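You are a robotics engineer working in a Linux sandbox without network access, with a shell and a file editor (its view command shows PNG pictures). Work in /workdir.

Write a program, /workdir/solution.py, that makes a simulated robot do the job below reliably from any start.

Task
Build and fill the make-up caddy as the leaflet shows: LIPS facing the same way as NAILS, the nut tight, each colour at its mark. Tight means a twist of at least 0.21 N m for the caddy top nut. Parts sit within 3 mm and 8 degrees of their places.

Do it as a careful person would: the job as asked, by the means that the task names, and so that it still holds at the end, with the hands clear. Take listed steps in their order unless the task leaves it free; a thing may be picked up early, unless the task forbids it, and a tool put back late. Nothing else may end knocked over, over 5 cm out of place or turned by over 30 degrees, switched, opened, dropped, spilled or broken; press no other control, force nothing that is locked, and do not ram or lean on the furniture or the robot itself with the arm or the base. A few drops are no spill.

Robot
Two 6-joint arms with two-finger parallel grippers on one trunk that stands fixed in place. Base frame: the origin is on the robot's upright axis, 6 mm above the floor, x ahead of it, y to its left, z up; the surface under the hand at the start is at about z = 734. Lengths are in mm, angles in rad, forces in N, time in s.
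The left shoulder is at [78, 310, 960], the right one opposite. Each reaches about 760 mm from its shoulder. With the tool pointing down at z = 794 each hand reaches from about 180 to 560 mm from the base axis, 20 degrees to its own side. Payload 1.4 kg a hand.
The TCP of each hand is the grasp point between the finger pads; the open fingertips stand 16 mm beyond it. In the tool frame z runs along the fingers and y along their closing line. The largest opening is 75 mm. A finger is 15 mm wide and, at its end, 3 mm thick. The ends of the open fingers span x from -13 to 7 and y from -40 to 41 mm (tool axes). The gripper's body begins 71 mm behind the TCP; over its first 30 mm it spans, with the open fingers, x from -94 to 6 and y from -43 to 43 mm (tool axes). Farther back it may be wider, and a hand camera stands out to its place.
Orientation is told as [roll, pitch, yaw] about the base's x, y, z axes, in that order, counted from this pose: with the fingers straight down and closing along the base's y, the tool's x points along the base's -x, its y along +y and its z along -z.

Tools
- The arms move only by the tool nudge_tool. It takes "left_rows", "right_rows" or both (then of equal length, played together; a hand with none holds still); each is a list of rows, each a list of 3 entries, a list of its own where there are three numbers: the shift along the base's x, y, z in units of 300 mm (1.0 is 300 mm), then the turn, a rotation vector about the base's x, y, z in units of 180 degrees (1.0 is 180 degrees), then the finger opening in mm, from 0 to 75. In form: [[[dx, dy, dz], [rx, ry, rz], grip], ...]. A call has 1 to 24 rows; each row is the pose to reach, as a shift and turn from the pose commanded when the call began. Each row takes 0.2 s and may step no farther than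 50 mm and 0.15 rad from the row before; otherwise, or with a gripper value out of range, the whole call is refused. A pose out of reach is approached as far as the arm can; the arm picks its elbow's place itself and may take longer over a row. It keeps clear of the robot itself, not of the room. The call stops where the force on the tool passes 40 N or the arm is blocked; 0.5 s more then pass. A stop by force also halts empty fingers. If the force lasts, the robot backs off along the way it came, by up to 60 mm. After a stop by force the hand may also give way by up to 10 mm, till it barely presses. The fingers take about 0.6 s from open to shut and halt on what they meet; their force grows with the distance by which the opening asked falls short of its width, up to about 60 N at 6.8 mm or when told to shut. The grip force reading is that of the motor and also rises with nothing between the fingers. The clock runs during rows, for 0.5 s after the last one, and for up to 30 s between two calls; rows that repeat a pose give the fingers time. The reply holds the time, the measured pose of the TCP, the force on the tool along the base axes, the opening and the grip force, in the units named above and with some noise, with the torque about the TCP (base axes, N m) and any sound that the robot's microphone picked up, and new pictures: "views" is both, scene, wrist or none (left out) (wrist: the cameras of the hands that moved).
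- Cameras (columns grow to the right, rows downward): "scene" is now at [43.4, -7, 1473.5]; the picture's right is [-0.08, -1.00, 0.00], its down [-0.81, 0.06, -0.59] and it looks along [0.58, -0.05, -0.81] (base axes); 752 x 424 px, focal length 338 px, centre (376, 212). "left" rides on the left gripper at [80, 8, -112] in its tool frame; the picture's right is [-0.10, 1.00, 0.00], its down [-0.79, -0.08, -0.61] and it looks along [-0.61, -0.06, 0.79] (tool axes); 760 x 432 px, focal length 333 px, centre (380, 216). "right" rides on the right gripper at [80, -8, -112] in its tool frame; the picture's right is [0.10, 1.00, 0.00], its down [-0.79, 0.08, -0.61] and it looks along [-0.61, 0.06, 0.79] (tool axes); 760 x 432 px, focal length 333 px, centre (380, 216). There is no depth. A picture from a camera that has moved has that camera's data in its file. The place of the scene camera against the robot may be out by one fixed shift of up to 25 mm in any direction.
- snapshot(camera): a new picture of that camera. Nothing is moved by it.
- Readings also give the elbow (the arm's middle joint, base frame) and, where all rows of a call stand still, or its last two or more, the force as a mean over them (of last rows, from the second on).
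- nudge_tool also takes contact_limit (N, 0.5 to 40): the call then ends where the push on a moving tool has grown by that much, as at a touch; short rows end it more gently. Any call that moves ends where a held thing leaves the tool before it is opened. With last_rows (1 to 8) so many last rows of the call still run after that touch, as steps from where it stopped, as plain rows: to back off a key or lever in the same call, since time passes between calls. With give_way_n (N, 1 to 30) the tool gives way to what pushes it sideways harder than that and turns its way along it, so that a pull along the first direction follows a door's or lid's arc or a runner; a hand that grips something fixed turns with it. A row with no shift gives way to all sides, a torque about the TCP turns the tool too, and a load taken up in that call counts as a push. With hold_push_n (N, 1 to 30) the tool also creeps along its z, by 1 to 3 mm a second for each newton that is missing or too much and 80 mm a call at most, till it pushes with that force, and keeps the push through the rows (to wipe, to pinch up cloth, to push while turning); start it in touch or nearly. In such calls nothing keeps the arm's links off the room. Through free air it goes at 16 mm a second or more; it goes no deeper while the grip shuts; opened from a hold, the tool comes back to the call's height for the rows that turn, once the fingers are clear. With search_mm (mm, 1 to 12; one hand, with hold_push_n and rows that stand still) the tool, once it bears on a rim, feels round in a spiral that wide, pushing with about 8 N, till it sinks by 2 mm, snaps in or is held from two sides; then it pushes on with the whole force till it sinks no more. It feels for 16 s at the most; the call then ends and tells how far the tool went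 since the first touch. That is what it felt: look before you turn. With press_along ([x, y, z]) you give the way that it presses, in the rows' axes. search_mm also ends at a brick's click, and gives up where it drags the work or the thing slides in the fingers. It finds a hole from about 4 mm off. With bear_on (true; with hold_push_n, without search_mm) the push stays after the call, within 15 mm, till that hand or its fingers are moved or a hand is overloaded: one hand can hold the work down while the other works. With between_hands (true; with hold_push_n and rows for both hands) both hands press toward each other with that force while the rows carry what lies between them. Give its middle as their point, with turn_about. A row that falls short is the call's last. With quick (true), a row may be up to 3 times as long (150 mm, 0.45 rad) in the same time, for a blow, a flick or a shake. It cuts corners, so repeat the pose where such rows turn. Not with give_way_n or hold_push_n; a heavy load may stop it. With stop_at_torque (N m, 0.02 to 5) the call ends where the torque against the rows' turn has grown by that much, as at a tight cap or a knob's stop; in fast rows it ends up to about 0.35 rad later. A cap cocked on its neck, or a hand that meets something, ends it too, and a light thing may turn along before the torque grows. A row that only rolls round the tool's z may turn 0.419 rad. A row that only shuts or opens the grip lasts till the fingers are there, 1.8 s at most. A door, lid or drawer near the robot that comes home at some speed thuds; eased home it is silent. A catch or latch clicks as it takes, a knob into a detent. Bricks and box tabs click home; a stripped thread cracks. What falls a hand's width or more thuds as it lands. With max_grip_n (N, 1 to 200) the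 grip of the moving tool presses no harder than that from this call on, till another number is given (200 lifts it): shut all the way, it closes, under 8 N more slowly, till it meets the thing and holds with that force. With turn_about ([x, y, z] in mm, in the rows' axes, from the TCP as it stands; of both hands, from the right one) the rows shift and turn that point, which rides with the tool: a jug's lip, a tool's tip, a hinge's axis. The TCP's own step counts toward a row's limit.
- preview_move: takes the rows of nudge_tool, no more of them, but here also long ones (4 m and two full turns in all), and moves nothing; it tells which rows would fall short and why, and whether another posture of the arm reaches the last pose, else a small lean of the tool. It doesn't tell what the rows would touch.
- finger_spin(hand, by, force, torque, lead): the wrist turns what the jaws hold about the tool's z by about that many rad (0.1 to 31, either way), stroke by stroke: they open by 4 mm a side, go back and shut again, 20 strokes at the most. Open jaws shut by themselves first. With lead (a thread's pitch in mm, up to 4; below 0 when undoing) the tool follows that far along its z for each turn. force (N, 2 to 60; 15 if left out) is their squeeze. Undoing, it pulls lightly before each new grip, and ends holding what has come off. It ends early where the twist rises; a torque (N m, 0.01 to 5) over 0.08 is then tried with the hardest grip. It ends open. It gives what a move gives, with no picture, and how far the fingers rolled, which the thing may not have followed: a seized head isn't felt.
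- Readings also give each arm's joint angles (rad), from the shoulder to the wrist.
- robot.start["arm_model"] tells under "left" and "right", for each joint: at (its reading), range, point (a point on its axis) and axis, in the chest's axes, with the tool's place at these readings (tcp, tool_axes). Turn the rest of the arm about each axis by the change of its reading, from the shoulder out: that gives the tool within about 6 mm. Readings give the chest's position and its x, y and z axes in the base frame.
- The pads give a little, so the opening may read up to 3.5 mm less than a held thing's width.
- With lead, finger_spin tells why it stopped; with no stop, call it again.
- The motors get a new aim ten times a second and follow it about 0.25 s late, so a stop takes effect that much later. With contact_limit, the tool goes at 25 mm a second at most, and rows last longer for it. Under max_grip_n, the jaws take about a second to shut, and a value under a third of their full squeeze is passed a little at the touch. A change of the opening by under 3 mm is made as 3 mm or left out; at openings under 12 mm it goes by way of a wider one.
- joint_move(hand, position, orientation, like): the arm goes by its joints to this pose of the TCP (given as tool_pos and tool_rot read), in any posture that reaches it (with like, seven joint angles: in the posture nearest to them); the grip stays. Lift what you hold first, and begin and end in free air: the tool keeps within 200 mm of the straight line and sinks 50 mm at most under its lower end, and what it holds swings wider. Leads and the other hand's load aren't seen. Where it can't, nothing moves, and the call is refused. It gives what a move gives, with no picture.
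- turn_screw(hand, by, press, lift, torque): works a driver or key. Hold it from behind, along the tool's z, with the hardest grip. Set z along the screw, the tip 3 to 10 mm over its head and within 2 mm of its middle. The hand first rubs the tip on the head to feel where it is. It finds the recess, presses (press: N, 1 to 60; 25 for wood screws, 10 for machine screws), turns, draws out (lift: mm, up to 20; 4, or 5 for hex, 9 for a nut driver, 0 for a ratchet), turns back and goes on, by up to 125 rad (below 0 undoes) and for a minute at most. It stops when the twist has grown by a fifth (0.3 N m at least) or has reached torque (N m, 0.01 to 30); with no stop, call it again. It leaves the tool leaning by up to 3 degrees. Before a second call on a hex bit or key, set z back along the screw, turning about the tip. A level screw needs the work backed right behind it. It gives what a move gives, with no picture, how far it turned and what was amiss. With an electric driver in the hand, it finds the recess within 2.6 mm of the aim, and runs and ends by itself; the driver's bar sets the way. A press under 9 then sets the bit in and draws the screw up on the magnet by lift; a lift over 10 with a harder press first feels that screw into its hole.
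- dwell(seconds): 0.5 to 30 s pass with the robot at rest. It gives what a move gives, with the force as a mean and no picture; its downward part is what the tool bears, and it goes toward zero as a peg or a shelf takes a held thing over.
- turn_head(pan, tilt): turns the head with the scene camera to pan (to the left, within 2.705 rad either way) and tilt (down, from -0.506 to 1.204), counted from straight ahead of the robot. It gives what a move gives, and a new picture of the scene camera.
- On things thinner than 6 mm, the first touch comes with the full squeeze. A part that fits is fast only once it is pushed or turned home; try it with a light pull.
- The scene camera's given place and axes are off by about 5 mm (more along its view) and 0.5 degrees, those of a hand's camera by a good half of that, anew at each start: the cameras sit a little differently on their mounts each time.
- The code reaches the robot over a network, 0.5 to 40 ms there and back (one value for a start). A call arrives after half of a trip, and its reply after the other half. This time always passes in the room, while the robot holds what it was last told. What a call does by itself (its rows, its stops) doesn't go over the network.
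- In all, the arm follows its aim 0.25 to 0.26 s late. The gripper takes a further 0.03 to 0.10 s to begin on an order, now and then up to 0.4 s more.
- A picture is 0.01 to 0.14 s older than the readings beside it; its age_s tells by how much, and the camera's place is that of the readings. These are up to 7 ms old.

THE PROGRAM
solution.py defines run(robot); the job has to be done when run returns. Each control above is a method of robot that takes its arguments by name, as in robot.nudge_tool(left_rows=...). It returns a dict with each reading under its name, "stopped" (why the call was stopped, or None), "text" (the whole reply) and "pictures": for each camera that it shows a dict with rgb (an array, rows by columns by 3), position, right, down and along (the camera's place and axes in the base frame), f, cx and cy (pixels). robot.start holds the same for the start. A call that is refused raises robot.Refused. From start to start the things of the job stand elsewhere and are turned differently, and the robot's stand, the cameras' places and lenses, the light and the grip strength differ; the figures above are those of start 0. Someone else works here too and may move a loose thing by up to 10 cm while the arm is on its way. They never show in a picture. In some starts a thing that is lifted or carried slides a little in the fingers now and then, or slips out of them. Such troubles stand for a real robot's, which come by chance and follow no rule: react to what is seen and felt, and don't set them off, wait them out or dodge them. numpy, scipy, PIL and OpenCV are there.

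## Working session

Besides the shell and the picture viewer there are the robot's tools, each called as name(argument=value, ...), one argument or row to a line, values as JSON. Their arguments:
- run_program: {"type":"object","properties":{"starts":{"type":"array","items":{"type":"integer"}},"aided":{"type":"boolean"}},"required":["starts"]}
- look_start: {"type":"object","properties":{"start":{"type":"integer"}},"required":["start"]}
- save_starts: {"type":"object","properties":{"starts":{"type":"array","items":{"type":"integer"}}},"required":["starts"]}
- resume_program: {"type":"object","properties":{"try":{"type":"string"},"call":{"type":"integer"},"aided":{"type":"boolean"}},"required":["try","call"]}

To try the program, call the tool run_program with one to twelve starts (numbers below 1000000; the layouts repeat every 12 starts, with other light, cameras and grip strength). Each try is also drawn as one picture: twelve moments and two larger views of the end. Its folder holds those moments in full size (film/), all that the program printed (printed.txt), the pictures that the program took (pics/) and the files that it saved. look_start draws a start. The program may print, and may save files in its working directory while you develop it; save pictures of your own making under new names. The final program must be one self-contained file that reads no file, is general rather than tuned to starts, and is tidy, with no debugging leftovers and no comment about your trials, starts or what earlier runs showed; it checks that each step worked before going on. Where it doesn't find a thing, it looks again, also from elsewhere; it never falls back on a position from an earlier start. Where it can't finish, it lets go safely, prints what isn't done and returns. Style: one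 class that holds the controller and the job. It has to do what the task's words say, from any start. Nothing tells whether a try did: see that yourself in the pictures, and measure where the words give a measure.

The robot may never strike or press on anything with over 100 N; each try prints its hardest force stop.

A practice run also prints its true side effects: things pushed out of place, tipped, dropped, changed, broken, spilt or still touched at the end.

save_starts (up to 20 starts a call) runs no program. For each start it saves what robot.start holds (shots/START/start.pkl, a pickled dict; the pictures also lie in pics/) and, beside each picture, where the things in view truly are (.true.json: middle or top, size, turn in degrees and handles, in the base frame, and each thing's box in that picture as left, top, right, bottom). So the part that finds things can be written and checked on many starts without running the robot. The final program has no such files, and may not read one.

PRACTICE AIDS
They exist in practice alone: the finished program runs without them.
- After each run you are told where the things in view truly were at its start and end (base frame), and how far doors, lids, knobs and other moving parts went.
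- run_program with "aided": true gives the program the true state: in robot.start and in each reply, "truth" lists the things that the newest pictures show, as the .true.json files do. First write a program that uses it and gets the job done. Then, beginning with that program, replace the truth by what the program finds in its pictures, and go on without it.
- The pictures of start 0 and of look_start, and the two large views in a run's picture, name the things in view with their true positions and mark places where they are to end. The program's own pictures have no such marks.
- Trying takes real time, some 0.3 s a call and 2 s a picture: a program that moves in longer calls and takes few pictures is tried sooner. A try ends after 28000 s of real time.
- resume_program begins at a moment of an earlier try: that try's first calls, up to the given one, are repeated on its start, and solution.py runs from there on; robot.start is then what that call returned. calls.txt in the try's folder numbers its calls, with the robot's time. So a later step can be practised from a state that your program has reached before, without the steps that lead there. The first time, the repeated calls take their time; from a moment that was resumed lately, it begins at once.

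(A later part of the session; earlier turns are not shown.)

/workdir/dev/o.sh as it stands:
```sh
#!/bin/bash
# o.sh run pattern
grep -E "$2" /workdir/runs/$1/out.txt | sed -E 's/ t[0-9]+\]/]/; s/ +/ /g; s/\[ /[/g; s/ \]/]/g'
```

run_program(
  starts=[36,37,38,39,40,41,42,43,44,45,46,47],
  aided=true,
)

```text
start 36: the program ran to its end; ended at 1486 s after 675 calls; force stops 0; side effects: none; picture: runs/020_start36/film.png
truly, at the start (base frame, mm): caddy base middle [544.0, -30.0, 811.0], turned -16.0 degrees; caddy divider middle [478.0, 287.0, 797.0], turned -93.0 degrees; caddy divider middle [513.0, 286.0, 797.0], turned -93.0 degrees; caddy divider middle [548.0, 284.0, 797.0], turned -93.0 degrees; caddy divider middle [583.0, 283.0, 797.0], turned -93.0 degrees; teal nail varnish middle [584.0, -369.0, 792.0], turned -83.0 degrees; yellow nail varnish middle [586.0, -269.0, 792.0], turned -103.0 degrees; blue nail varnish middle [633.0, -420.0, 792.0], turned -76.0 degrees; green nail varnish middle [635.0, -320.0, 792.0], turned -96.0 degrees; caddy top tier middle [720.0, 246.0, 776.0], turned 9.0 degrees; beige square lipstick middle [510.0, -342.0, 792.0], turned -91.0 degrees; pink square lipstick middle [448.0, -406.0, 792.0], turned -91.0 degrees; orange square lipstick middle [511.0, -277.0, 792.0], turned -91.0 degrees; red square lipstick middle [450.0, -341.0, 792.0], turned -91.0 degrees; purple square lipstick middle [508.0, -407.0, 792.0], turned -91.0 degrees; brown square lipstick middle [451.0, -276.0, 792.0], turned -91.0 degrees
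truly, at the end (base frame, mm): caddy base middle [324.0, 19.0, 811.0], turned -62.0 degrees; caddy divider middle [347.0, -24.0, 800.0], turned -62.0 degrees; caddy divider middle [300.0, 63.0, 800.0], turned 118.0 degrees; caddy divider middle [368.0, 43.0, 800.0], turned 29.0 degrees; caddy divider middle [280.0, -5.0, 800.0], turned -152.0 degrees; teal nail varnish middle [231.0, 48.0, 795.0], turned 30.0 degrees; yellow nail varnish middle [297.0, -75.0, 795.0], turned -61.0 degrees; blue nail varnish middle [350.0, 113.0, 795.0], turned -62.0 degrees; green nail varnish middle [417.0, -11.0, 795.0], turned -62.0 degrees; caddy top tier middle [324.0, 19.0, 851.0], turned -61.0 degrees; beige square lipstick middle [279.0, 40.0, 885.0], turned 119.0 degrees; pink square lipstick middle [299.0, 5.0, 884.0], turned 29.0 degrees; orange square lipstick middle [318.0, -30.0, 884.0], turned -148.0 degrees; red square lipstick middle [331.0, 67.0, 885.0], turned 28.0 degrees; purple square lipstick middle [350.0, 33.0, 884.0], turned 27.0 degrees; brown square lipstick middle [368.0, -3.0, 884.0], turned -150.0 degrees
The caddy is built and filled.

start 37: the program ran to its end; ended at 2118 s after 1039 calls; force stops 0; side effects: none; picture: runs/020_start37/film.png
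truly, at the start (base frame, mm): caddy base middle [490.0, -249.0, 808.0], turned -79.0 degrees; caddy divider middle [450.0, 95.0, 794.0], turned -101.0 degrees; caddy divider middle [484.0, 88.0, 794.0], turned -101.0 degrees; caddy divider middle [519.0, 81.0, 794.0], turned -101.0 degrees; caddy divider middle [553.0, 75.0, 794.0], turned -101.0 degrees; teal nail varnish middle [446.0, -558.0, 788.0], turned -100.0 degrees; yellow nail varnish middle [478.0, -463.0, 788.0], turned -120.0 degrees; blue nail varnish middle [478.0, -621.0, 788.0], turned -93.0 degrees; green nail varnish middle [510.0, -527.0, 788.0], turned -113.0 degrees; caddy top tier middle [667.0, 134.0, 772.0], turned 110.0 degrees; beige square lipstick middle [383.0, -511.0, 788.0], turned -108.0 degrees; pink square lipstick middle [306.0, -553.0, 788.0], turned -108.0 degrees; orange square lipstick middle [404.0, -449.0, 788.0], turned -108.0 degrees; red square lipstick middle [326.0, -492.0, 788.0], turned -108.0 degrees; purple square lipstick middle [363.0, -572.0, 788.0], turned -108.0 degrees; brown square lipstick middle [347.0, -430.0, 788.0], turned -108.0 degrees
truly, at the end (base frame, mm): caddy base middle [258.0, 74.0, 808.0], turned -21.0 degrees; caddy divider middle [305.0, 56.0, 797.0], turned -22.0 degrees; caddy divider middle [211.0, 93.0, 797.0], turned 158.0 degrees; caddy divider middle [276.0, 121.0, 797.0], turned 69.0 degrees; caddy divider middle [240.0, 27.0, 797.0], turned -112.0 degrees; teal nail varnish middle [168.0, 37.0, 791.0], turned -113.0 degrees; yellow nail varnish middle [298.0, -15.0, 791.0], turned -111.0 degrees; blue nail varnish middle [218.0, 164.0, 791.0], turned 69.0 degrees; green nail varnish middle [349.0, 112.0, 791.0], turned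 -21.0 degrees; caddy top tier middle [258.0, 74.0, 848.0], turned -17.0 degrees; beige square lipstick middle [383.0, -511.0, 788.0], turned -108.0 degrees; pink square lipstick middle [306.0, -553.0, 788.0], turned -108.0 degrees; orange square lipstick middle [404.0, -449.0, 788.0], turned -108.0 degrees; red square lipstick middle [326.0, -492.0, 788.0], turned -108.0 degrees; purple square lipstick middle [267.0, 103.0, 881.0], turned 73.0 degrees; brown square lipstick middle [305.0, 90.0, 881.0], turned 73.0 degrees
Setback with the purple lipstick: the purple lipstick was not found again.
Setback with the purple lipstick: the purple lipstick was not found again.
Setback with the purple lipstick: the purple lipstick was not found again.
Setback with the purple lipstick: the purple lipstick was not found again.
Setback with the purple lipstick: the purple lipstick was not found again.
Setback with the purple lipstick: the purple lipstick was not found again.
Setback with the purple lipstick: the purple lipstick was not found again.
Setback with the purple lipstick: the purple lipstick was not found again.
Setback with the purple lipstick: the purple lipstick was not found again.
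Stopped: the purple lipstick could not be put in. Not done: purple lipstick, red lipstick, orange lipstick, pink lipstick, beige lipstick.

start 38: the program ran to its end; ended at 1739 s after 799 calls; force stops 0; side effects: none; picture: runs/020_start38/film.png
truly, at the start (base frame, mm): caddy base middle [492.0, 21.0, 811.0], turned -158.0 degrees; caddy divider middle [388.0, 367.0, 798.0], turned -84.0 degrees; caddy divider middle [423.0, 370.0, 798.0], turned -84.0 degrees; caddy divider middle [458.0, 374.0, 798.0], turned -84.0 degrees; caddy divider middle [493.0, 378.0, 798.0], turned -84.0 degrees; teal nail varnish middle [634.0, -260.0, 792.0], turned -76.0 degrees; yellow nail varnish middle [624.0, -161.0, 792.0], turned -96.0 degrees; blue nail varnish middle [688.0, -305.0, 792.0], turned -69.0 degrees; green nail varnish middle [678.0, -205.0, 792.0], turned -89.0 degrees; caddy top tier middle [580.0, 343.0, 776.0], turned -99.0 degrees; beige square lipstick middle [557.0, -242.0, 792.0], turned -84.0 degrees; pink square lipstick middle [503.0, -313.0, 792.0], turned -84.0 degrees; orange square lipstick middle [550.0, -178.0, 792.0], turned -84.0 degrees; red square lipstick middle [497.0, -248.0, 792.0], turned -84.0 degrees; purple square lipstick middle [563.0, -307.0, 792.0], turned -84.0 degrees; brown square lipstick middle [490.0, -184.0, 792.0], turned -84.0 degrees
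truly, at the end (base frame, mm): caddy base middle [335.0, 19.0, 811.0], turned -157.0 degrees; caddy divider middle [289.0, 0.0, 801.0], turned -157.0 degrees; caddy divider middle [381.0, 39.0, 801.0], turned 22.0 degrees; caddy divider middle [354.0, -26.0, 801.0], turned -67.0 degrees; caddy divider middle [316.0, 65.0, 801.0], turned 113.0 degrees; teal nail varnish middle [373.0, 109.0, 795.0], turned -67.0 degrees; yellow nail varnish middle [244.0, 56.0, 795.0], turned 22.0 degrees; blue nail varnish middle [426.0, -16.0, 795.0], turned -69.0 degrees; green nail varnish middle [296.0, -70.0, 795.0], turned 22.0 degrees; caddy top tier middle [334.0, 19.0, 852.0], turned -156.0 degrees; beige square lipstick middle [359.0, 62.0, 885.0], turned -67.0 degrees; pink square lipstick middle [324.0, 46.0, 885.0], turned 23.0 degrees; orange square lipstick middle [286.0, 30.0, 885.0], turned -66.0 degrees; red square lipstick middle [382.0, 8.0, 885.0], turned -66.0 degrees; purple square lipstick middle [346.0, -8.0, 885.0], turned 23.0 degrees; brown square lipstick middle [309.0, -24.0, 885.0], turned -155.0 degrees
The caddy is built and filled.

start 39: the program ran to its end; ended at 1129 s after 562 calls; force stops 0; side effects: none; picture: runs/020_start39/film.png
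truly, at the start (base frame, mm): caddy base middle [494.0, -63.0, 798.0], turned -97.0 degrees; caddy divider middle [480.0, 280.0, 784.0], turned -93.0 degrees; caddy divider middle [515.0, 278.0, 784.0], turned -93.0 degrees; caddy divider middle [550.0, 276.0, 784.0], turned -93.0 degrees; caddy divider middle [585.0, 275.0, 784.0], turned -93.0 degrees; teal nail varnish middle [555.0, -355.0, 779.0], turned -82.0 degrees; yellow nail varnish middle [555.0, -255.0, 779.0], turned -102.0 degrees; blue nail varnish middle [605.0, -405.0, 779.0], turned -75.0 degrees; green nail varnish middle [605.0, -305.0, 779.0], turned -95.0 degrees; caddy top tier middle [683.0, 308.0, 763.0], turned -43.0 degrees; beige square lipstick middle [480.0, -329.0, 779.0], turned -90.0 degrees; pink square lipstick middle [420.0, -394.0, 779.0], turned -90.0 degrees; orange square lipstick middle [480.0, -264.0, 779.0], turned -90.0 degrees; red square lipstick middle [420.0, -329.0, 779.0], turned -90.0 degrees; purple square lipstick middle [480.0, -394.0, 779.0], turned -90.0 degrees; brown square lipstick middle [420.0, -264.0, 779.0], turned -90.0 degrees
truly, at the end (base frame, mm): caddy base middle [328.0, 18.0, 798.0], turned -69.0 degrees; caddy divider middle [346.0, -29.0, 787.0], turned -69.0 degrees; caddy divider middle [311.0, 65.0, 787.0], turned 111.0 degrees; caddy divider middle [375.0, 36.0, 787.0], turned 21.0 degrees; caddy divider middle [282.0, 1.0, 787.0], turned -159.0 degrees; teal nail varnish middle [240.0, 59.0, 782.0], turned 21.0 degrees; yellow nail varnish middle [290.0, -71.0, 782.0], turned 21.0 degrees; blue nail varnish middle [367.0, 107.0, 782.0], turned -158.0 degrees; green nail varnish middle [417.0, -23.0, 782.0], turned -70.0 degrees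; caddy top tier middle [329.0, 18.0, 839.0], turned -70.0 degrees; beige square lipstick middle [480.0, -329.0, 779.0], turned -90.0 degrees; pink square lipstick middle [420.0, -394.0, 779.0], turned -90.0 degrees; orange square lipstick middle [480.0, -264.0, 779.0], turned -90.0 degrees; red square lipstick middle [420.0, -329.0, 779.0], turned -90.0 degrees; purple square lipstick middle [480.0, -394.0, 779.0], turned -90.0 degrees; brown square lipstick middle [420.0, -264.0, 779.0], turned -90.0 degrees
Setback with the nut: it slipped out of the fingers.
Stopped: the nut could not be put in. Not done: nut, brown lipstick, purple lipstick, red lipstick, orange lipstick, pink lipstick, beige lipstick.

start 40: the program ran to its end; ended at 1559 s after 689 calls; force stops 0; side effects: none; picture: runs/020_start40/film.png
truly, at the start (base frame, mm): caddy base middle [505.0, -37.0, 802.0], turned -107.0 degrees; caddy divider middle [406.0, 276.0, 788.0], turned -83.0 degrees; caddy divider middle [441.0, 280.0, 788.0], turned -83.0 degrees; caddy divider middle [476.0, 284.0, 788.0], turned -83.0 degrees; caddy divider middle [511.0, 288.0, 788.0], turned -83.0 degrees; teal nail varnish middle [632.0, -347.0, 783.0], turned -77.0 degrees; yellow nail varnish middle [623.0, -247.0, 783.0], turned -97.0 degrees; blue nail varnish middle [686.0, -392.0, 783.0], turned -70.0 degrees; green nail varnish middle [677.0, -293.0, 783.0], turned -90.0 degrees; caddy top tier middle [622.0, 367.0, 767.0], turned 28.0 degrees; beige square lipstick middle [555.0, -329.0, 783.0], turned -85.0 degrees; pink square lipstick middle [501.0, -399.0, 783.0], turned -85.0 degrees; orange square lipstick middle [549.0, -264.0, 783.0], turned -85.0 degrees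; red square lipstick middle [495.0, -334.0, 783.0], turned -85.0 degrees; purple square lipstick middle [561.0, -394.0, 783.0], turned -85.0 degrees; brown square lipstick middle [489.0, -270.0, 783.0], turned -85.0 degrees
truly, at the end (base frame, mm): caddy base middle [285.0, 10.0, 802.0], turned -138.0 degrees; caddy divider middle [247.0, -23.0, 791.0], turned -139.0 degrees; caddy divider middle [322.0, 44.0, 791.0], turned 41.0 degrees; caddy divider middle [318.0, -27.0, 791.0], turned -48.0 degrees; caddy divider middle [251.0, 47.0, 791.0], turned 132.0 degrees; teal nail varnish middle [292.0, 108.0, 786.0], turned -48.0 degrees; yellow nail varnish middle [187.0, 14.0, 786.0], turned 42.0 degrees; blue nail varnish middle [383.0, 6.0, 786.0], turned 42.0 degrees; green nail varnish middle [278.0, -88.0, 786.0], turned 132.0 degrees; caddy top tier middle [285.0, 10.0, 843.0], turned -139.0 degrees; beige square lipstick middle [297.0, 58.0, 876.0], turned -50.0 degrees; pink square lipstick middle [266.0, 32.0, 876.0], turned 130.0 degrees; orange square lipstick middle [236.0, 5.0, 876.0], turned 39.0 degrees; red square lipstick middle [335.0, 14.0, 876.0], turned -49.0 degrees; purple square lipstick middle [304.0, -11.0, 876.0], turned 132.0 degrees; brown square lipstick middle [273.0, -38.0, 876.0], turned 131.0 degrees
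The caddy is built and filled.

start 41: the program ran to its end; ended at 1510 s after 690 calls; force stops 0; side effects: none; picture: runs/020_start41/film.png
truly, at the start (base frame, mm): caddy base middle [476.0, 43.0, 807.0], turned 135.0 degrees; caddy divider middle [434.0, 359.0, 793.0], turned -88.0 degrees; caddy divider middle [469.0, 360.0, 793.0], turned -88.0 degrees; caddy divider middle [504.0, 362.0, 793.0], turned -88.0 degrees; caddy divider middle [539.0, 363.0, 793.0], turned -88.0 degrees; teal nail varnish middle [608.0, -267.0, 788.0], turned -79.0 degrees; yellow nail varnish middle [603.0, -167.0, 788.0], turned -99.0 degrees; blue nail varnish middle [660.0, -315.0, 788.0], turned -72.0 degrees; green nail varnish middle [655.0, -215.0, 788.0], turned -92.0 degrees; caddy top tier middle [628.0, 403.0, 772.0], turned 57.0 degrees; beige square lipstick middle [532.0, -246.0, 788.0], turned -87.0 degrees; pink square lipstick middle [475.0, -314.0, 788.0], turned -87.0 degrees; orange square lipstick middle [528.0, -181.0, 788.0], turned -87.0 degrees; red square lipstick middle [472.0, -249.0, 788.0], turned -87.0 degrees; purple square lipstick middle [535.0, -311.0, 788.0], turned -87.0 degrees; brown square lipstick middle [469.0, -184.0, 788.0], turned -87.0 degrees
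truly, at the end (base frame, mm): caddy base middle [337.0, 40.0, 807.0], turned 44.0 degrees; caddy divider middle [373.0, 75.0, 796.0], turned 44.0 degrees; caddy divider middle [301.0, 6.0, 796.0], turned -136.0 degrees; caddy divider middle [302.0, 76.0, 796.0], turned 134.0 degrees; caddy divider middle [372.0, 4.0, 796.0], turned -46.0 degrees; teal nail varnish middle [334.0, -57.0, 791.0], turned -46.0 degrees; yellow nail varnish middle [434.0, 40.0, 791.0], turned -47.0 degrees; blue nail varnish middle [240.0, 41.0, 791.0], turned 44.0 degrees; green nail varnish middle [340.0, 138.0, 791.0], turned -48.0 degrees; caddy top tier middle [337.0, 41.0, 848.0], turned 44.0 degrees; beige square lipstick middle [328.0, -7.0, 881.0], turned -136.0 degrees; pink square lipstick middle [357.0, 20.0, 881.0], turned 132.0 degrees; orange square lipstick middle [386.0, 47.0, 881.0], turned -46.0 degrees; red square lipstick middle [288.0, 34.0, 881.0], turned -46.0 degrees; purple square lipstick middle [317.0, 62.0, 881.0], turned 133.0 degrees; brown square lipstick middle [345.0, 89.0, 881.0], turned -136.0 degrees
The caddy is built and filled.

start 42: the program ran to its end; ended at 1626 s after 733 calls; force stops 0; side effects: none; picture: runs/020_start42/film.png
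truly, at the start (base frame, mm): caddy base middle [544.0, -52.0, 810.0], turned -106.0 degrees; caddy divider middle [465.0, 296.0, 797.0], turned -93.0 degrees; caddy divider middle [500.0, 295.0, 797.0], turned -93.0 degrees; caddy divider middle [535.0, 293.0, 797.0], turned -93.0 degrees; caddy divider middle [570.0, 291.0, 797.0], turned -93.0 degrees; teal nail varnish middle [572.0, -353.0, 791.0], turned -78.0 degrees; yellow nail varnish middle [565.0, -253.0, 791.0], turned -98.0 degrees; blue nail varnish middle [625.0, -399.0, 791.0], turned -71.0 degrees; green nail varnish middle [618.0, -299.0, 791.0], turned -91.0 degrees; caddy top tier middle [684.0, 343.0, 775.0], turned -120.0 degrees; beige square lipstick middle [495.0, -333.0, 791.0], turned -86.0 degrees; pink square lipstick middle [440.0, -402.0, 791.0], turned -86.0 degrees; orange square lipstick middle [491.0, -268.0, 791.0], turned -86.0 degrees; red square lipstick middle [435.0, -337.0, 791.0], turned -86.0 degrees; purple square lipstick middle [500.0, -398.0, 791.0], turned -86.0 degrees; brown square lipstick middle [431.0, -272.0, 791.0], turned -86.0 degrees
truly, at the end (base frame, mm): caddy base middle [323.0, 29.0, 810.0], turned -63.0 degrees; caddy divider middle [347.0, -15.0, 800.0], turned -63.0 degrees; caddy divider middle [300.0, 73.0, 800.0], turned 117.0 degrees; caddy divider middle [368.0, 52.0, 800.0], turned 28.0 degrees; caddy divider middle [279.0, 6.0, 800.0], turned -153.0 degrees; teal nail varnish middle [231.0, 60.0, 794.0], turned 117.0 degrees; yellow nail varnish middle [295.0, -64.0, 794.0], turned -63.0 degrees; blue nail varnish middle [351.0, 123.0, 794.0], turned 29.0 degrees; green nail varnish middle [416.0, -2.0, 794.0], turned -62.0 degrees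; caddy top tier middle [324.0, 29.0, 851.0], turned -62.0 degrees; beige square lipstick middle [279.0, 51.0, 884.0], turned 118.0 degrees; pink square lipstick middle [298.0, 16.0, 884.0], turned -62.0 degrees; orange square lipstick middle [317.0, -20.0, 884.0], turned -62.0 degrees; red square lipstick middle [331.0, 78.0, 884.0], turned 118.0 degrees; purple square lipstick middle [350.0, 43.0, 884.0], turned 28.0 degrees; brown square lipstick middle [368.0, 8.0, 884.0], turned -152.0 degrees
The caddy is built and filled.

start 43: the program ran to its end; ended at 1366 s after 623 calls; force stops 0; side effects: none; picture: runs/020_start43/film.png
truly, at the start (base frame, mm): caddy base middle [539.0, -39.0, 796.0], turned 28.0 degrees; caddy divider middle [387.0, 303.0, 782.0], turned -83.0 degrees; caddy divider middle [422.0, 307.0, 782.0], turned -83.0 degrees; caddy divider middle [457.0, 311.0, 782.0], turned -83.0 degrees; caddy divider middle [491.0, 316.0, 782.0], turned -83.0 degrees; teal nail varnish middle [598.0, -332.0, 777.0], turned -74.0 degrees; yellow nail varnish middle [584.0, -233.0, 777.0], turned -94.0 degrees; blue nail varnish middle [654.0, -375.0, 777.0], turned -67.0 degrees; green nail varnish middle [640.0, -276.0, 777.0], turned -87.0 degrees; caddy top tier middle [582.0, 344.0, 761.0], turned -146.0 degrees; beige square lipstick middle [520.0, -318.0, 777.0], turned -82.0 degrees; pink square lipstick middle [469.0, -390.0, 777.0], turned -82.0 degrees; orange square lipstick middle [511.0, -253.0, 777.0], turned -82.0 degrees; red square lipstick middle [461.0, -326.0, 777.0], turned -82.0 degrees; purple square lipstick middle [529.0, -382.0, 777.0], turned -82.0 degrees; brown square lipstick middle [452.0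, -261.0, 777.0], turned -82.0 degrees
truly, at the end (base frame, mm): caddy base middle [327.0, 6.0, 796.0], turned 27.0 degrees; caddy divider middle [372.0, 27.0, 785.0], turned 27.0 degrees; caddy divider middle [282.0, -17.0, 785.0], turned -153.0 degrees; caddy divider middle [304.0, 51.0, 785.0], turned 117.0 degrees; caddy divider middle [350.0, -39.0, 785.0], turned -63.0 degrees; teal nail varnish middle [296.0, -86.0, 780.0], turned 28.0 degrees; yellow nail varnish middle [420.0, -23.0, 780.0], turned -62.0 degrees; blue nail varnish middle [233.0, 34.0, 780.0], turned 29.0 degrees; green nail varnish middle [358.0, 99.0, 780.0], turned -64.0 degrees; caddy top tier middle [327.0, 7.0, 837.0], turned 27.0 degrees; beige square lipstick middle [305.0, -38.0, 870.0], turned -63.0 degrees; pink square lipstick middle [340.0, -19.0, 870.0], turned 28.0 degrees; orange square lipstick middle [376.0, -2.0, 870.0], turned -63.0 degrees; red square lipstick middle [279.0, 15.0, 870.0], turned -63.0 degrees; purple square lipstick middle [314.0, 33.0, 870.0], turned 27.0 degrees; brown square lipstick middle [350.0, 51.0, 870.0], turned -62.0 degrees
Setback with the tier: it slipped out of the fingers.
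The caddy is built and filled.

start 44: the program ran to its end; ended at 1449 s after 637 calls; force stops 0; side effects: none; picture: runs/020_start44/film.png
truly, at the start (base frame, mm): caddy base middle [484.0, -96.0, 799.0], turned 124.0 degrees; caddy divider middle [442.0, 240.0, 785.0], turned -88.0 degrees; caddy divider middle [477.0, 241.0, 785.0], turned -88.0 degrees; caddy divider middle [512.0, 243.0, 785.0], turned -88.0 degrees; caddy divider middle [547.0, 244.0, 785.0], turned -88.0 degrees; teal nail varnish middle [605.0, -402.0, 780.0], turned -83.0 degrees; yellow nail varnish middle [607.0, -302.0, 780.0], turned -103.0 degrees; blue nail varnish middle [654.0, -453.0, 780.0], turned -76.0 degrees; green nail varnish middle [656.0, -353.0, 780.0], turned -96.0 degrees; caddy top tier middle [692.0, 198.0, 763.0], turned -179.0 degrees; beige square lipstick middle [531.0, -376.0, 780.0], turned -91.0 degrees; pink square lipstick middle [469.0, -439.0, 780.0], turned -91.0 degrees; orange square lipstick middle [532.0, -311.0, 780.0], turned -91.0 degrees; red square lipstick middle [471.0, -374.0, 780.0], turned -91.0 degrees; purple square lipstick middle [529.0, -441.0, 780.0], turned -91.0 degrees; brown square lipstick middle [472.0, -309.0, 780.0], turned -91.0 degrees
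truly, at the end (base frame, mm): caddy base middle [295.0, 0.0, 799.0], turned 94.0 degrees; caddy divider middle [292.0, 50.0, 788.0], turned 94.0 degrees; caddy divider middle [299.0, -50.0, 788.0], turned -86.0 degrees; caddy divider middle [245.0, -4.0, 788.0], turned -176.0 degrees; caddy divider middle [346.0, 3.0, 788.0], turned 4.0 degrees; teal nail varnish middle [369.0, -65.0, 783.0], turned 4.0 degrees; yellow nail varnish middle [358.0, 75.0, 783.0], turned -87.0 degrees; blue nail varnish middle [233.0, -76.0, 783.0], turned 5.0 degrees; green nail varnish middle [223.0, 64.0, 783.0], turned 4.0 degrees; caddy top tier middle [295.0, 0.0, 839.0], turned 94.0 degrees; beige square lipstick middle [327.0, -38.0, 873.0], turned 94.0 degrees; pink square lipstick middle [324.0, 2.0, 872.0], turned -85.0 degrees; orange square lipstick middle [321.0, 42.0, 872.0], turned 4.0 degrees; red square lipstick middle [269.0, -42.0, 873.0], turned 93.0 degrees; purple square lipstick middle [266.0, -2.0, 872.0], turned -84.0 degrees; brown square lipstick middle [264.0, 38.0, 872.0], turned 4.0 degrees
The caddy is built and filled.

start 45: the program ran to its end; ended at 1634 s after 743 calls; force stops 0; side effects: none; picture: runs/020_start45/film.png
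truly, at the start (base frame, mm): caddy base middle [494.0, -59.0, 793.0], turned 109.0 degrees; caddy divider middle [343.0, 286.0, 780.0], turned -69.0 degrees; caddy divider middle [376.0, 299.0, 780.0], turned -69.0 degrees; caddy divider middle [409.0, 311.0, 780.0], turned -69.0 degrees; caddy divider middle [441.0, 324.0, 780.0], turned -69.0 degrees; teal nail varnish middle [643.0, -309.0, 774.0], turned -70.0 degrees; yellow nail varnish middle [623.0, -211.0, 774.0], turned -90.0 degrees; blue nail varnish middle [702.0, -347.0, 774.0], turned -63.0 degrees; green nail varnish middle [682.0, -249.0, 774.0], turned -83.0 degrees; caddy top tier middle [574.0, 205.0, 757.0], turned 14.0 degrees; beige square lipstick middle [565.0, -300.0, 774.0], turned -78.0 degrees; pink square lipstick middle [519.0, -375.0, 774.0], turned -78.0 degrees; orange square lipstick middle [551.0, -236.0, 774.0], turned -78.0 degrees; red square lipstick middle [506.0, -312.0, 774.0], turned -78.0 degrees; purple square lipstick middle [578.0, -363.0, 774.0], turned -78.0 degrees; brown square lipstick middle [493.0, -248.0, 774.0], turned -78.0 degrees
truly, at the end (base frame, mm): caddy base middle [315.0, -15.0, 793.0], turned 33.0 degrees; caddy divider middle [357.0, 12.0, 783.0], turned 33.0 degrees; caddy divider middle [274.0, -42.0, 783.0], turned -147.0 degrees; caddy divider middle [288.0, 28.0, 783.0], turned 123.0 degrees; caddy divider middle [342.0, -56.0, 783.0], turned -57.0 degrees; teal nail varnish middle [294.0, -110.0, 777.0], turned 31.0 degrees; yellow nail varnish middle [411.0, -34.0, 777.0], turned -57.0 degrees; blue nail varnish middle [219.0, 4.0, 777.0], turned 34.0 degrees; green nail varnish middle [337.0, 80.0, 777.0], turned -56.0 degrees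; caddy top tier middle [315.0, -14.0, 834.0], turned 32.0 degrees; beige square lipstick middle [297.0, -60.0, 867.0], turned -57.0 degrees; pink square lipstick middle [331.0, -39.0, 867.0], turned 35.0 degrees; orange square lipstick middle [365.0, -17.0, 867.0], turned -57.0 degrees; red square lipstick middle [266.0, -11.0, 867.0], turned -57.0 degrees; purple square lipstick middle [300.0, 11.0, 867.0], turned 122.0 degrees; brown square lipstick middle [334.0, 32.0, 867.0], turned 33.0 degrees
The caddy is built and filled.

start 46: the program ran to its end; ended at 893 s after 422 calls; force stops 0; side effects: none; picture: runs/020_start46/film.png
truly, at the start (base frame, mm): caddy base middle [521.0, -185.0, 797.0], turned -1.0 degrees; caddy divider middle [441.0, 237.0, 784.0], turned -96.0 degrees; caddy divider middle [476.0, 234.0, 784.0], turned -96.0 degrees; caddy divider middle [510.0, 230.0, 784.0], turned -96.0 degrees; caddy divider middle [545.0, 227.0, 784.0], turned -96.0 degrees; teal nail varnish middle [542.0, -456.0, 778.0], turned -87.0 degrees; yellow nail varnish middle [551.0, -357.0, 778.0], turned -107.0 degrees; blue nail varnish middle [588.0, -510.0, 778.0], turned -80.0 degrees; green nail varnish middle [596.0, -411.0, 778.0], turned -100.0 degrees; caddy top tier middle [688.0, 189.0, 761.0], turned -178.0 degrees; beige square lipstick middle [469.0, -425.0, 778.0], turned -95.0 degrees; pink square lipstick middle [404.0, -484.0, 778.0], turned -95.0 degrees; orange square lipstick middle [475.0, -360.0, 778.0], turned -95.0 degrees; red square lipstick middle [410.0, -420.0, 778.0], turned -95.0 degrees; purple square lipstick middle [464.0, -490.0, 778.0], turned -95.0 degrees; brown square lipstick middle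 [415.0, -355.0, 778.0], turned -95.0 degrees
truly, at the end (base frame, mm): caddy base middle [338.0, -44.0, 797.0], turned 119.0 degrees; caddy divider middle [313.0, 0.0, 787.0], turned 119.0 degrees; caddy divider middle [362.0, -88.0, 787.0], turned -61.0 degrees; caddy divider middle [294.0, -68.0, 787.0], turned -151.0 degrees; caddy divider middle [381.0, -20.0, 787.0], turned 29.0 degrees; teal nail varnish middle [431.0, -73.0, 781.0], turned -151.0 degrees; yellow nail varnish middle [363.0, 50.0, 781.0], turned -62.0 degrees; blue nail varnish middle [312.0, -138.0, 781.0], turned 29.0 degrees; green nail varnish middle [244.0, -15.0, 781.0], turned 29.0 degrees; caddy top tier middle [758.0, 158.0, 744.0], turned 177.0 degrees; beige square lipstick middle [469.0, -425.0, 778.0], turned -95.0 degrees; pink square lipstick middle [404.0, -484.0, 778.0], turned -95.0 degrees; orange square lipstick middle [475.0, -360.0, 778.0], turned -95.0 degrees; red square lipstick middle [410.0, -420.0, 778.0], turned -95.0 degrees; purple square lipstick middle [464.0, -490.0, 778.0], turned -95.0 degrees; brown square lipstick middle [415.0, -355.0, 778.0], turned -95.0 degrees
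Setback with the tier: it cannot be taken where it is.
Setback with the tier: it cannot be taken where it is.
Setback with the tier: it cannot be taken where it is.
Setback with the tier: it cannot be taken where it is.
Setback with the tier: it cannot be taken where it is.
Setback with the tier: it cannot be taken where it is.
Stopped: the tier could not be put in. Not done: tier, nut, brown lipstick, purple lipstick, red lipstick, orange lipstick, pink lipstick, beige lipstick.

start 47: the program ran to its end; ended at 1106 s after 569 calls; force stops 0; side effects: none; picture: runs/020_start47/film.png
truly, at the start (base frame, mm): caddy base middle [508.0, 42.0, 804.0], turned -162.0 degrees; caddy divider middle [403.0, 356.0, 791.0], turned -85.0 degrees; caddy divider middle [438.0, 358.0, 791.0], turned -85.0 degrees; caddy divider middle [473.0, 361.0, 791.0], turned -85.0 degrees; caddy divider middle [508.0, 364.0, 791.0], turned -85.0 degrees; teal nail varnish middle [548.0, -287.0, 785.0], turned -79.0 degrees; yellow nail varnish middle [543.0, -187.0, 785.0], turned -99.0 degrees; blue nail varnish middle [600.0, -334.0, 785.0], turned -72.0 degrees; green nail varnish middle [595.0, -234.0, 785.0], turned -92.0 degrees; caddy top tier middle [603.0, 420.0, 769.0], turned 146.0 degrees; beige square lipstick middle [471.0, -266.0, 785.0], turned -87.0 degrees; pink square lipstick middle [415.0, -333.0, 785.0], turned -87.0 degrees; orange square lipstick middle [468.0, -201.0, 785.0], turned -87.0 degrees; red square lipstick middle [412.0, -269.0, 785.0], turned -87.0 degrees; purple square lipstick middle [475.0, -330.0, 785.0], turned -87.0 degrees; brown square lipstick middle [408.0, -204.0, 785.0], turned -87.0 degrees
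truly, at the end (base frame, mm): caddy base middle [355.0, 23.0, 804.0], turned 121.0 degrees; caddy divider middle [495.0, 131.0, 745.0], turned 83.0 degrees; caddy divider middle [438.0, 358.0, 791.0], turned -85.0 degrees; caddy divider middle [473.0, 361.0, 791.0], turned -85.0 degrees; caddy divider middle [508.0, 364.0, 791.0], turned -85.0 degrees; teal nail varnish middle [548.0, -287.0, 785.0], turned -79.0 degrees; yellow nail varnish middle [543.0, -187.0, 785.0], turned -99.0 degrees; blue nail varnish middle [600.0, -334.0, 785.0], turned -72.0 degrees; green nail varnish middle [595.0, -234.0, 785.0], turned -92.0 degrees; caddy top tier middle [603.0, 420.0, 769.0], turned 146.0 degrees; beige square lipstick middle [471.0, -266.0, 785.0], turned -87.0 degrees; pink square lipstick middle [415.0, -333.0, 785.0], turned -87.0 degrees; orange square lipstick middle [468.0, -201.0, 785.0], turned -87.0 degrees; red square lipstick middle [412.0, -269.0, 785.0], turned -87.0 degrees; purple square lipstick middle [475.0, -330.0, 785.0], turned -87.0 degrees; brown square lipstick middle [408.0, -204.0, 785.0], turned -87.0 degrees
Setback with the divider: the divider was not found again.
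Setback with the divider: the divider was not found again.
Setback with the divider: the divider was not found again.
Setback with the divider: the divider was not found again.
Setback with the divider: the divider was not found again.
Setback with the divider: the divider was not found again.
Stopped: the divider could not be put in. Not done: divider, divider, divider, divider, green varnish, blue varnish, yellow varnish, teal varnish, tier, nut, brown lipstick, purple lipstick, red lipstick, orange lipstick, pink lipstick, beige lipstick.
```

```bash
cd /workdir; cp -r dev/src dev/src_020; grep -h cpu runs/020_*/out.txt; dev/o.sh 020_start47 'SETBACK|!!|TAKE|TOOK|TURN|SURV|HOVER|WATCH|UPSET|INSERT|SITS|LOST|SETD|WORK' | cut -c1-170 | head -90
```

```text
[675 t1486] cpu 89 02:36:11 03:17:28
[1039 t2118] cpu 305 02:36:11 03:37:08
[799 t1739] cpu 103 02:35:53 03:25:30
[562 t1129] cpu 94 02:35:34 03:03:25
[689 t1559] cpu 145 02:35:34 03:18:42
[690 t1510] cpu 95 02:35:53 03:18:18
[733 t1626] cpu 107 02:35:32 03:21:14
[623 t1366] cpu 77 02:35:33 03:13:11
[637 t1450] cpu 93 02:36:11 03:16:00
[743 t1634] cpu 102 02:36:12 03:22:23
[422 t893] cpu 92 02:35:51 02:57:41
[569 t1106] cpu 179 02:35:51 03:01:47
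[56] SURVEYED
[56] TAKE base right [493.6 43.1 740.7] yaw -162.6 tilt 0.1 tilt 50 [2.6 -0. 51.9]
[69] TOOK True 11.7 [0.7 0.8 1.7 -0.2 1.9 0.3]
[70] WORK True ('[10.4 -0.2 0.8] [0.8 -1.1 -0.]', array([0. , 0. , 2.5]), np.float64(0.0)) F [2.3, -0.3, -3.1]
[71] WORK True ('[10.1 -1.7 0.8] [0.9 -1. -0.3]', array([-2.3, -0.1, 2.5]), np.float64(0.0)) F [6.6, 3.2, -2.0]
[72] WORK True ('[9.6 0. -0.6] [0.8 -0.8 -0.2]', array([-4.5, 0.1, 2.5]), np.float64(0.03)) F [7.8, 0.7, -0.5]
[73] WORK True ('[3.1 1.1 -0.9] [0.8 0.1 0.5]', array([-6.6, -0.1, 2.5]), np.float64(0.05)) F [6.7, 1.8, 0.2]
[74] WORK True ('[0.3 2.1 -1.8] [0.5 0.5 0.7]', array([-7.2, -0.4, 2.5]), np.float64(0.0)) F [6.6, 0.6, 2.1]
[75] WORK True ('[3. 1.3 -2.4] [0.4 0.7 0.3]', array([-7.1, -1. , 2.5]), np.float64(-0.06)) F [6.9, -0.2, 0.0]
[76] WORK True ('[0.7 0.5 -2.5] [0.5 0.6 0.2]', array([-7.6, -1.3, 2.5]), np.float64(-0.09)) F [7.8, 2.0, -0.6]
[77] WORK True ('[0.6 -0.5 -2.9] [0.3 0.7 -0.2]', array([-7.6, -1.5, 2.5]), np.float64(-0.11)) F [7.5, 0.6, 1.0]
[78] WORK True ('[-2.1 -1.3 -3.] [0.2 1.2 0.5]', array([-7.6, -1.5, 2.5]), np.float64(-0.09)) F [6.1, -0.6, 1.2]
[79] WORK True ('[-2.3 -1.3 -2.9] [0.2 1.1 0.3]', array([-6.9, -1.2, 2.5]), np.float64(-0.14)) F [5.5, 1.1, 0.0]
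[84] TURN -75 [342.4 27.4 742.2] yaw -162.7 tilt 0.1 [0.7 0.1 0.1 0.2 0. 0. 0. 0. 0. 2.3 0. 1.4 0. 0. 1.4 0.]
[84] TAKE base right [342.4 27.4 742.2] yaw -162.7 tilt 0.1 tilt 50 [0. 2.6 51.9]
[87] TOOK False 39.8 [0.6 0.4 1.8 0.5 0.7 -1.1]
[93] TAKE base right [269.3 70.6 741.4] yaw -162.8 tilt 0.0 tilt 50 [0. 2.6 51.9]
[102] TOOK True 11.7 [0.8 0.5 2.1 -0.1 0.8 -0.8]
[103] WORK True ('[-8.6 0. 0.6] [-0. -0.2 0.7]', array([0. , 0. , 2.5]), np.float64(0.0)) F [-4.4, 0.1, -3.7]
[104] WORK True ('[-3.3 -1.8 -0.2] [-0.8 -0.6 -0.1]', array([1.7, 0. , 2.5]), np.float64(-0.06)) F [-7.2, -4.2, -0.1]
[105] WORK True ('[0.2 -1.7 0.2] [-0.8 -0.9 -0.5]', array([2.2, 0.5, 2.5]), np.float64(-0.05)) F [-4.8, -2.2, -2.8]
[106] WORK True ('[-1.7 0.6 0.3] [-0.6 -0.8 -0.6]', array([2. , 1. , 2.5]), np.float64(-0.01)) F [-6.0, -2.0, -0.7]
[107] WORK True ('[2.7 0.8 0.5] [-0.6 -0.9 -0.4]', array([2.2, 1. , 2.5]), np.float64(0.04)) F [-1.7, 1.6, -2.3]
[108] WORK True ('[1.9 1.7 0.3] [-0.6 -0.8 -0.4]', array([1.5, 0.9, 2.5]), np.float64(0.08)) F [-1.4, -1.3, -0.5]
[113] TURN -75 [340.1 30.6 741.8] yaw -163.7 tilt 0.1 [0.7 0.1 0.1 0.2 0. 0. 0. 0. 0.1 2.3 0. 1.4 0. 0. 1.4 0.]
[113] TAKE base right [340.1 30.6 741.8] yaw -163.7 tilt 0.1 tilt 50 [0. 2.6 51.9]
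[124] TOOK True 12.0 [0.6 0.6 1.9 0.1 0.7 -1.1]
[125] WORK True ('[-0.7 1.4 0.1] [1.1 0. 2.3]', array([0. , 0. , 2.5]), np.float64(0.0)) F [3.0, 0.9, -2.8]
[126] WORK True ('[1. 1. -0.6] [0.7 -0.3 2.4]', array([0.2, -0.5, 2.5]), np.float64(-0.2)) F [1.2, 1.1, -2.9]
[127] WORK True ('[-0.3 2.5 -1.3] [0.2 -0.5 1.8]', array([-0.1, -0.8, 2.5]), np.float64(-0.41)) F [4.8, 2.1, -4.3]
[128] WORK True ('[2.5 -0.4 -2.1] [-0.5 -0.1 0.6]', array([-0.1, -1.3, 2.5]), np.float64(-0.57)) F [2.1, 3.0, -6.7]
[129] WORK True ('[3. -2.1 -2.3] [-0.7 -0.2 -0.]', array([-0.6, -1.2, 2.5]), np.float64(-0.62)) F [1.0, 1.0, -4.0]
[130] WORK True ('[0.5 -5.4 -2.4] [-0.5 0.2 -0.2]', array([-1.2, -0.6, 2.5]), np.float64(-0.61)) F [0.0, -0.9, -1.8]
[131] WORK True ('[0.4 -5.3 -2.5] [-0.4 0.2 -1.2]', array([-1.3, 0.6, 2.5]), np.float64(-0.6)) F [-1.2, -3.3, -0.4]
[132] WORK True ('[0.6 -4.4 -1.7] [-0.3 0.4 -1.4]', array([-1.4, 1.7, 2.5]), np.float64(-0.5)) F [0.2, -1.5, -1.6]
[137] TURN 0 [338.7 24.7 741.5] yaw 120.8 tilt 0.1 [0.7 0.1 0.1 0.2 0. 0. 0. 0. 0.2 2.3 0. 1.4 0. 0. 1.4 0.]
[137] TAKE divider left [391.7 358.5 747.4] yaw -85.8 tilt 0.1 tilt 25 [-0.4 -0. 66.3]
[148] TOOK True 5.1 [-0.1 0.5 1.9 0.7 2. 1.7]
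[149] HOVER divider [1 -1]
[152] UPSET divider
[153] WATCH [-2.5 -2.3 56.8] [-0.5 9.5 0.6] inhand [1.1 -0. -1.7 1. -3.7 0.6] 5.1
[155] WATCH [-4.5 -0.6 22.6] [-0.3 5.1 0.] inhand [1.4 0. -2.1 0.9 -3.5 0.7] 5.1
[158] WATCH [-3.2 1.9 21.1] [-0. 5. -0.2] inhand [1.5 0.1 -2.5 0.8 -3.5 0.7] 5.1
[160] WORK True [-2.2 0.7 3.5] [0. 0.5 -0.3] F [0.0, -0.2, 5.5]
[161] WORK True [-2.3 0.2 3.7] [0.2 0.8 -0.1] F [-0.3, -0.5, 2.6]
[162] UPSET divider
[162] WATCH [-17.3 0.5 0.6] [0.4 8.8 -0.1] inhand [-1.8 0.1 3.4 1.1 -11.4 0.5] 5.1
[164] HOVER divider [1 1]
[166] UPSET divider
[167] WATCH [7.2 1.3 34.8] [0.4 -0.8 0.6] inhand [-1. -0.5 9.4 0.7 -6.1 0.4] 5.1
[169] WATCH [-3.3 -0.5 22.1] [-0.3 3.2 -0.4] inhand [-2.1 -0.6 9.6 0.6 -4.6 0.4] 5.1
[171] WORK True [15.6 8.8 8.] [1.9 -2.3 0.1] F [-3.8, 3.0, 11.0]
[172] WATCH [14.8 9.7 8.7] [1.6 -1.9 0.] inhand [-2.2 -0.7 9.8 0.4 -5. 0.4] 5.1
[174] HOVER divider [-1 -1]
[177] WATCH [-2.7 -2.5 52.2] [0.1 -4. 0.2] inhand [-2. -0.8 9.3 0.4 -4.4 0.5] 5.1
[180] WATCH [4.1 -0.7 21.1] [0.1 -4.9 0.2] inhand [-2. -0.7 9.3 0.5 -4.4 0.4] 5.1
[182] WATCH [3.9 0.4 19.5] [-0.2 -4.9 0.] inhand [-2.1 -0.7 9.5 0.6 -4.6 0.4] 5.1
[184] WORK True [-13. -8.4 6.7] [-1.7 2.1 -0.1] F [1.7, -0.2, 7.2]
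[185] WATCH [-13.6 -8.6 7.1] [-1.7 2.2 -0.] inhand [-2.1 -0.7 9.5 0.6 -4.6 0.4] 5.1
[187] HOVER divider [-1 1]
[190] WATCH [-0.4 -2.9 54.9] [-0. -4.3 -0.1] inhand [-2. -0.8 9.3 0.3 -4.3 0.6] 5.1
[193] WATCH [3.7 -1.1 22.5] [0.3 -4.4 -0.1] inhand [-2.1 -0.6 9.2 0.6 -4.8 0.5] 5.1
[195] WORK True [-12.9 9.6 9.2] [1.6 2.3 -1.2] F [0.8, -0.3, 7.8]
[196] WATCH [-13.1 10.9 9.6] [1.9 2.3 -1.1] inhand [-2.1 -0.5 9.2 0.7 -4.7 0.3] 5.1
[198] HOVER divider [1 -1]
[201] WATCH [-1.1 6.8 45.6] [1. 5.4 -0.3] inhand [-2.3 -0.5 9.4 0.7 -5.5 0.3] 5.1
[205] WATCH [-4.3 0.3 21.5] [-0.2 5. -0.] inhand [-2.2 -0.5 9.4 0.7 -5.6 0.3] 5.1
[207] WORK True [2.7 -6.7 9.8] [-0.8 -0. 0.4] F [-2.5, 2.6, 9.2]
[208] WATCH [2.9 -6.7 10.8] [-0.8 -0.1 0.5] inhand [-2.1 -0.5 9.3 0.7 -5.4 0.2] 5.1
[210] HOVER divider [1 1]
[213] WATCH [2.4 0.2 44.8] [-0.5 3.9 -0.1] inhand [-2. -0.5 9.1 0.7 -5.1 0.4] 5.1
[217] WATCH [-4.3 0.1 21.5] [0. 4.9 -0.2] inhand [-2. -0.5 9.1 0.7 -5.3 0.4] 5.1
[219] WORK True [0.1 2. 10.] [0.5 0.6 -0.] F [-3.4, 1.8, 9.2]
[220] WORK True [-1.5 3.8 9.8] [0.6 0.3 -0.2] F [-3.1, 2.5, 7.6]
[221] WATCH [-1.5 3.1 10.6] [0.8 0.7 0.1] inhand [-2. -0.5 9.1 0.8 -5.5 0.3] 5.1
[223] INSERTED divider False
[223] SETDOWN divider
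[225] WATCH [-60.6 -204.8 28.1] [-1.3 0.1 -40.3] inhand [-1.8 -0.4 9.2 0.7 -5.3 0.2] 5.1
[227] WORK True [-62.1 -202.3 -7.5] [-0.4 0.3 -40.7] F [-1.1, 0.3, 1.2]
[228] WATCH [-62. -202.7 -7.4] [-0. 1. -40.7] inhand [-1.9 -0.3 9.3 0.8 -6.1 0.2] 5.1
[232] TAKE divider left [522.2 119.1 741.4] yaw 80.2 tilt 0.1 tilt 30 [-8.5 -0. 68.]
[243] TOOK True 5.1 [0.3 1.1 0.9 1.1 1. -1.3]
[244] HOVER divider [1 -1]
[247] WATCH [2.7 -2.6 43.7] [1.1 3.8 -1.7] inhand [0.7 -0.2 -1.4 1. 0.5 0.6] 5.1
[249] UPSET divider
[249] WATCH [-10.2 0.3 20.9] [-0.4 11. 0.5] inhand [1.2 -0. -1.7 0.2 -5.5 0.1] 5.1
[252] WATCH [-3.9 1.9 22.6] [-0.4 3.3 -0.3] inhand [1.3 -0.1 -1.2 0. -3.6 0.1] 5.1
[254] WORK True [-1. -8. 12.7] [-1. 0.8 0.7] F [-1.7, 2.9, 10.5]
[255] WATCH [-0.7 -7.8 14.6] [-0.9 0.8 0.7] inhand [1.6 -0.1 -2.4 0. -3.5 0.1] 5.1
[257] HOVER divider [1 1]
```

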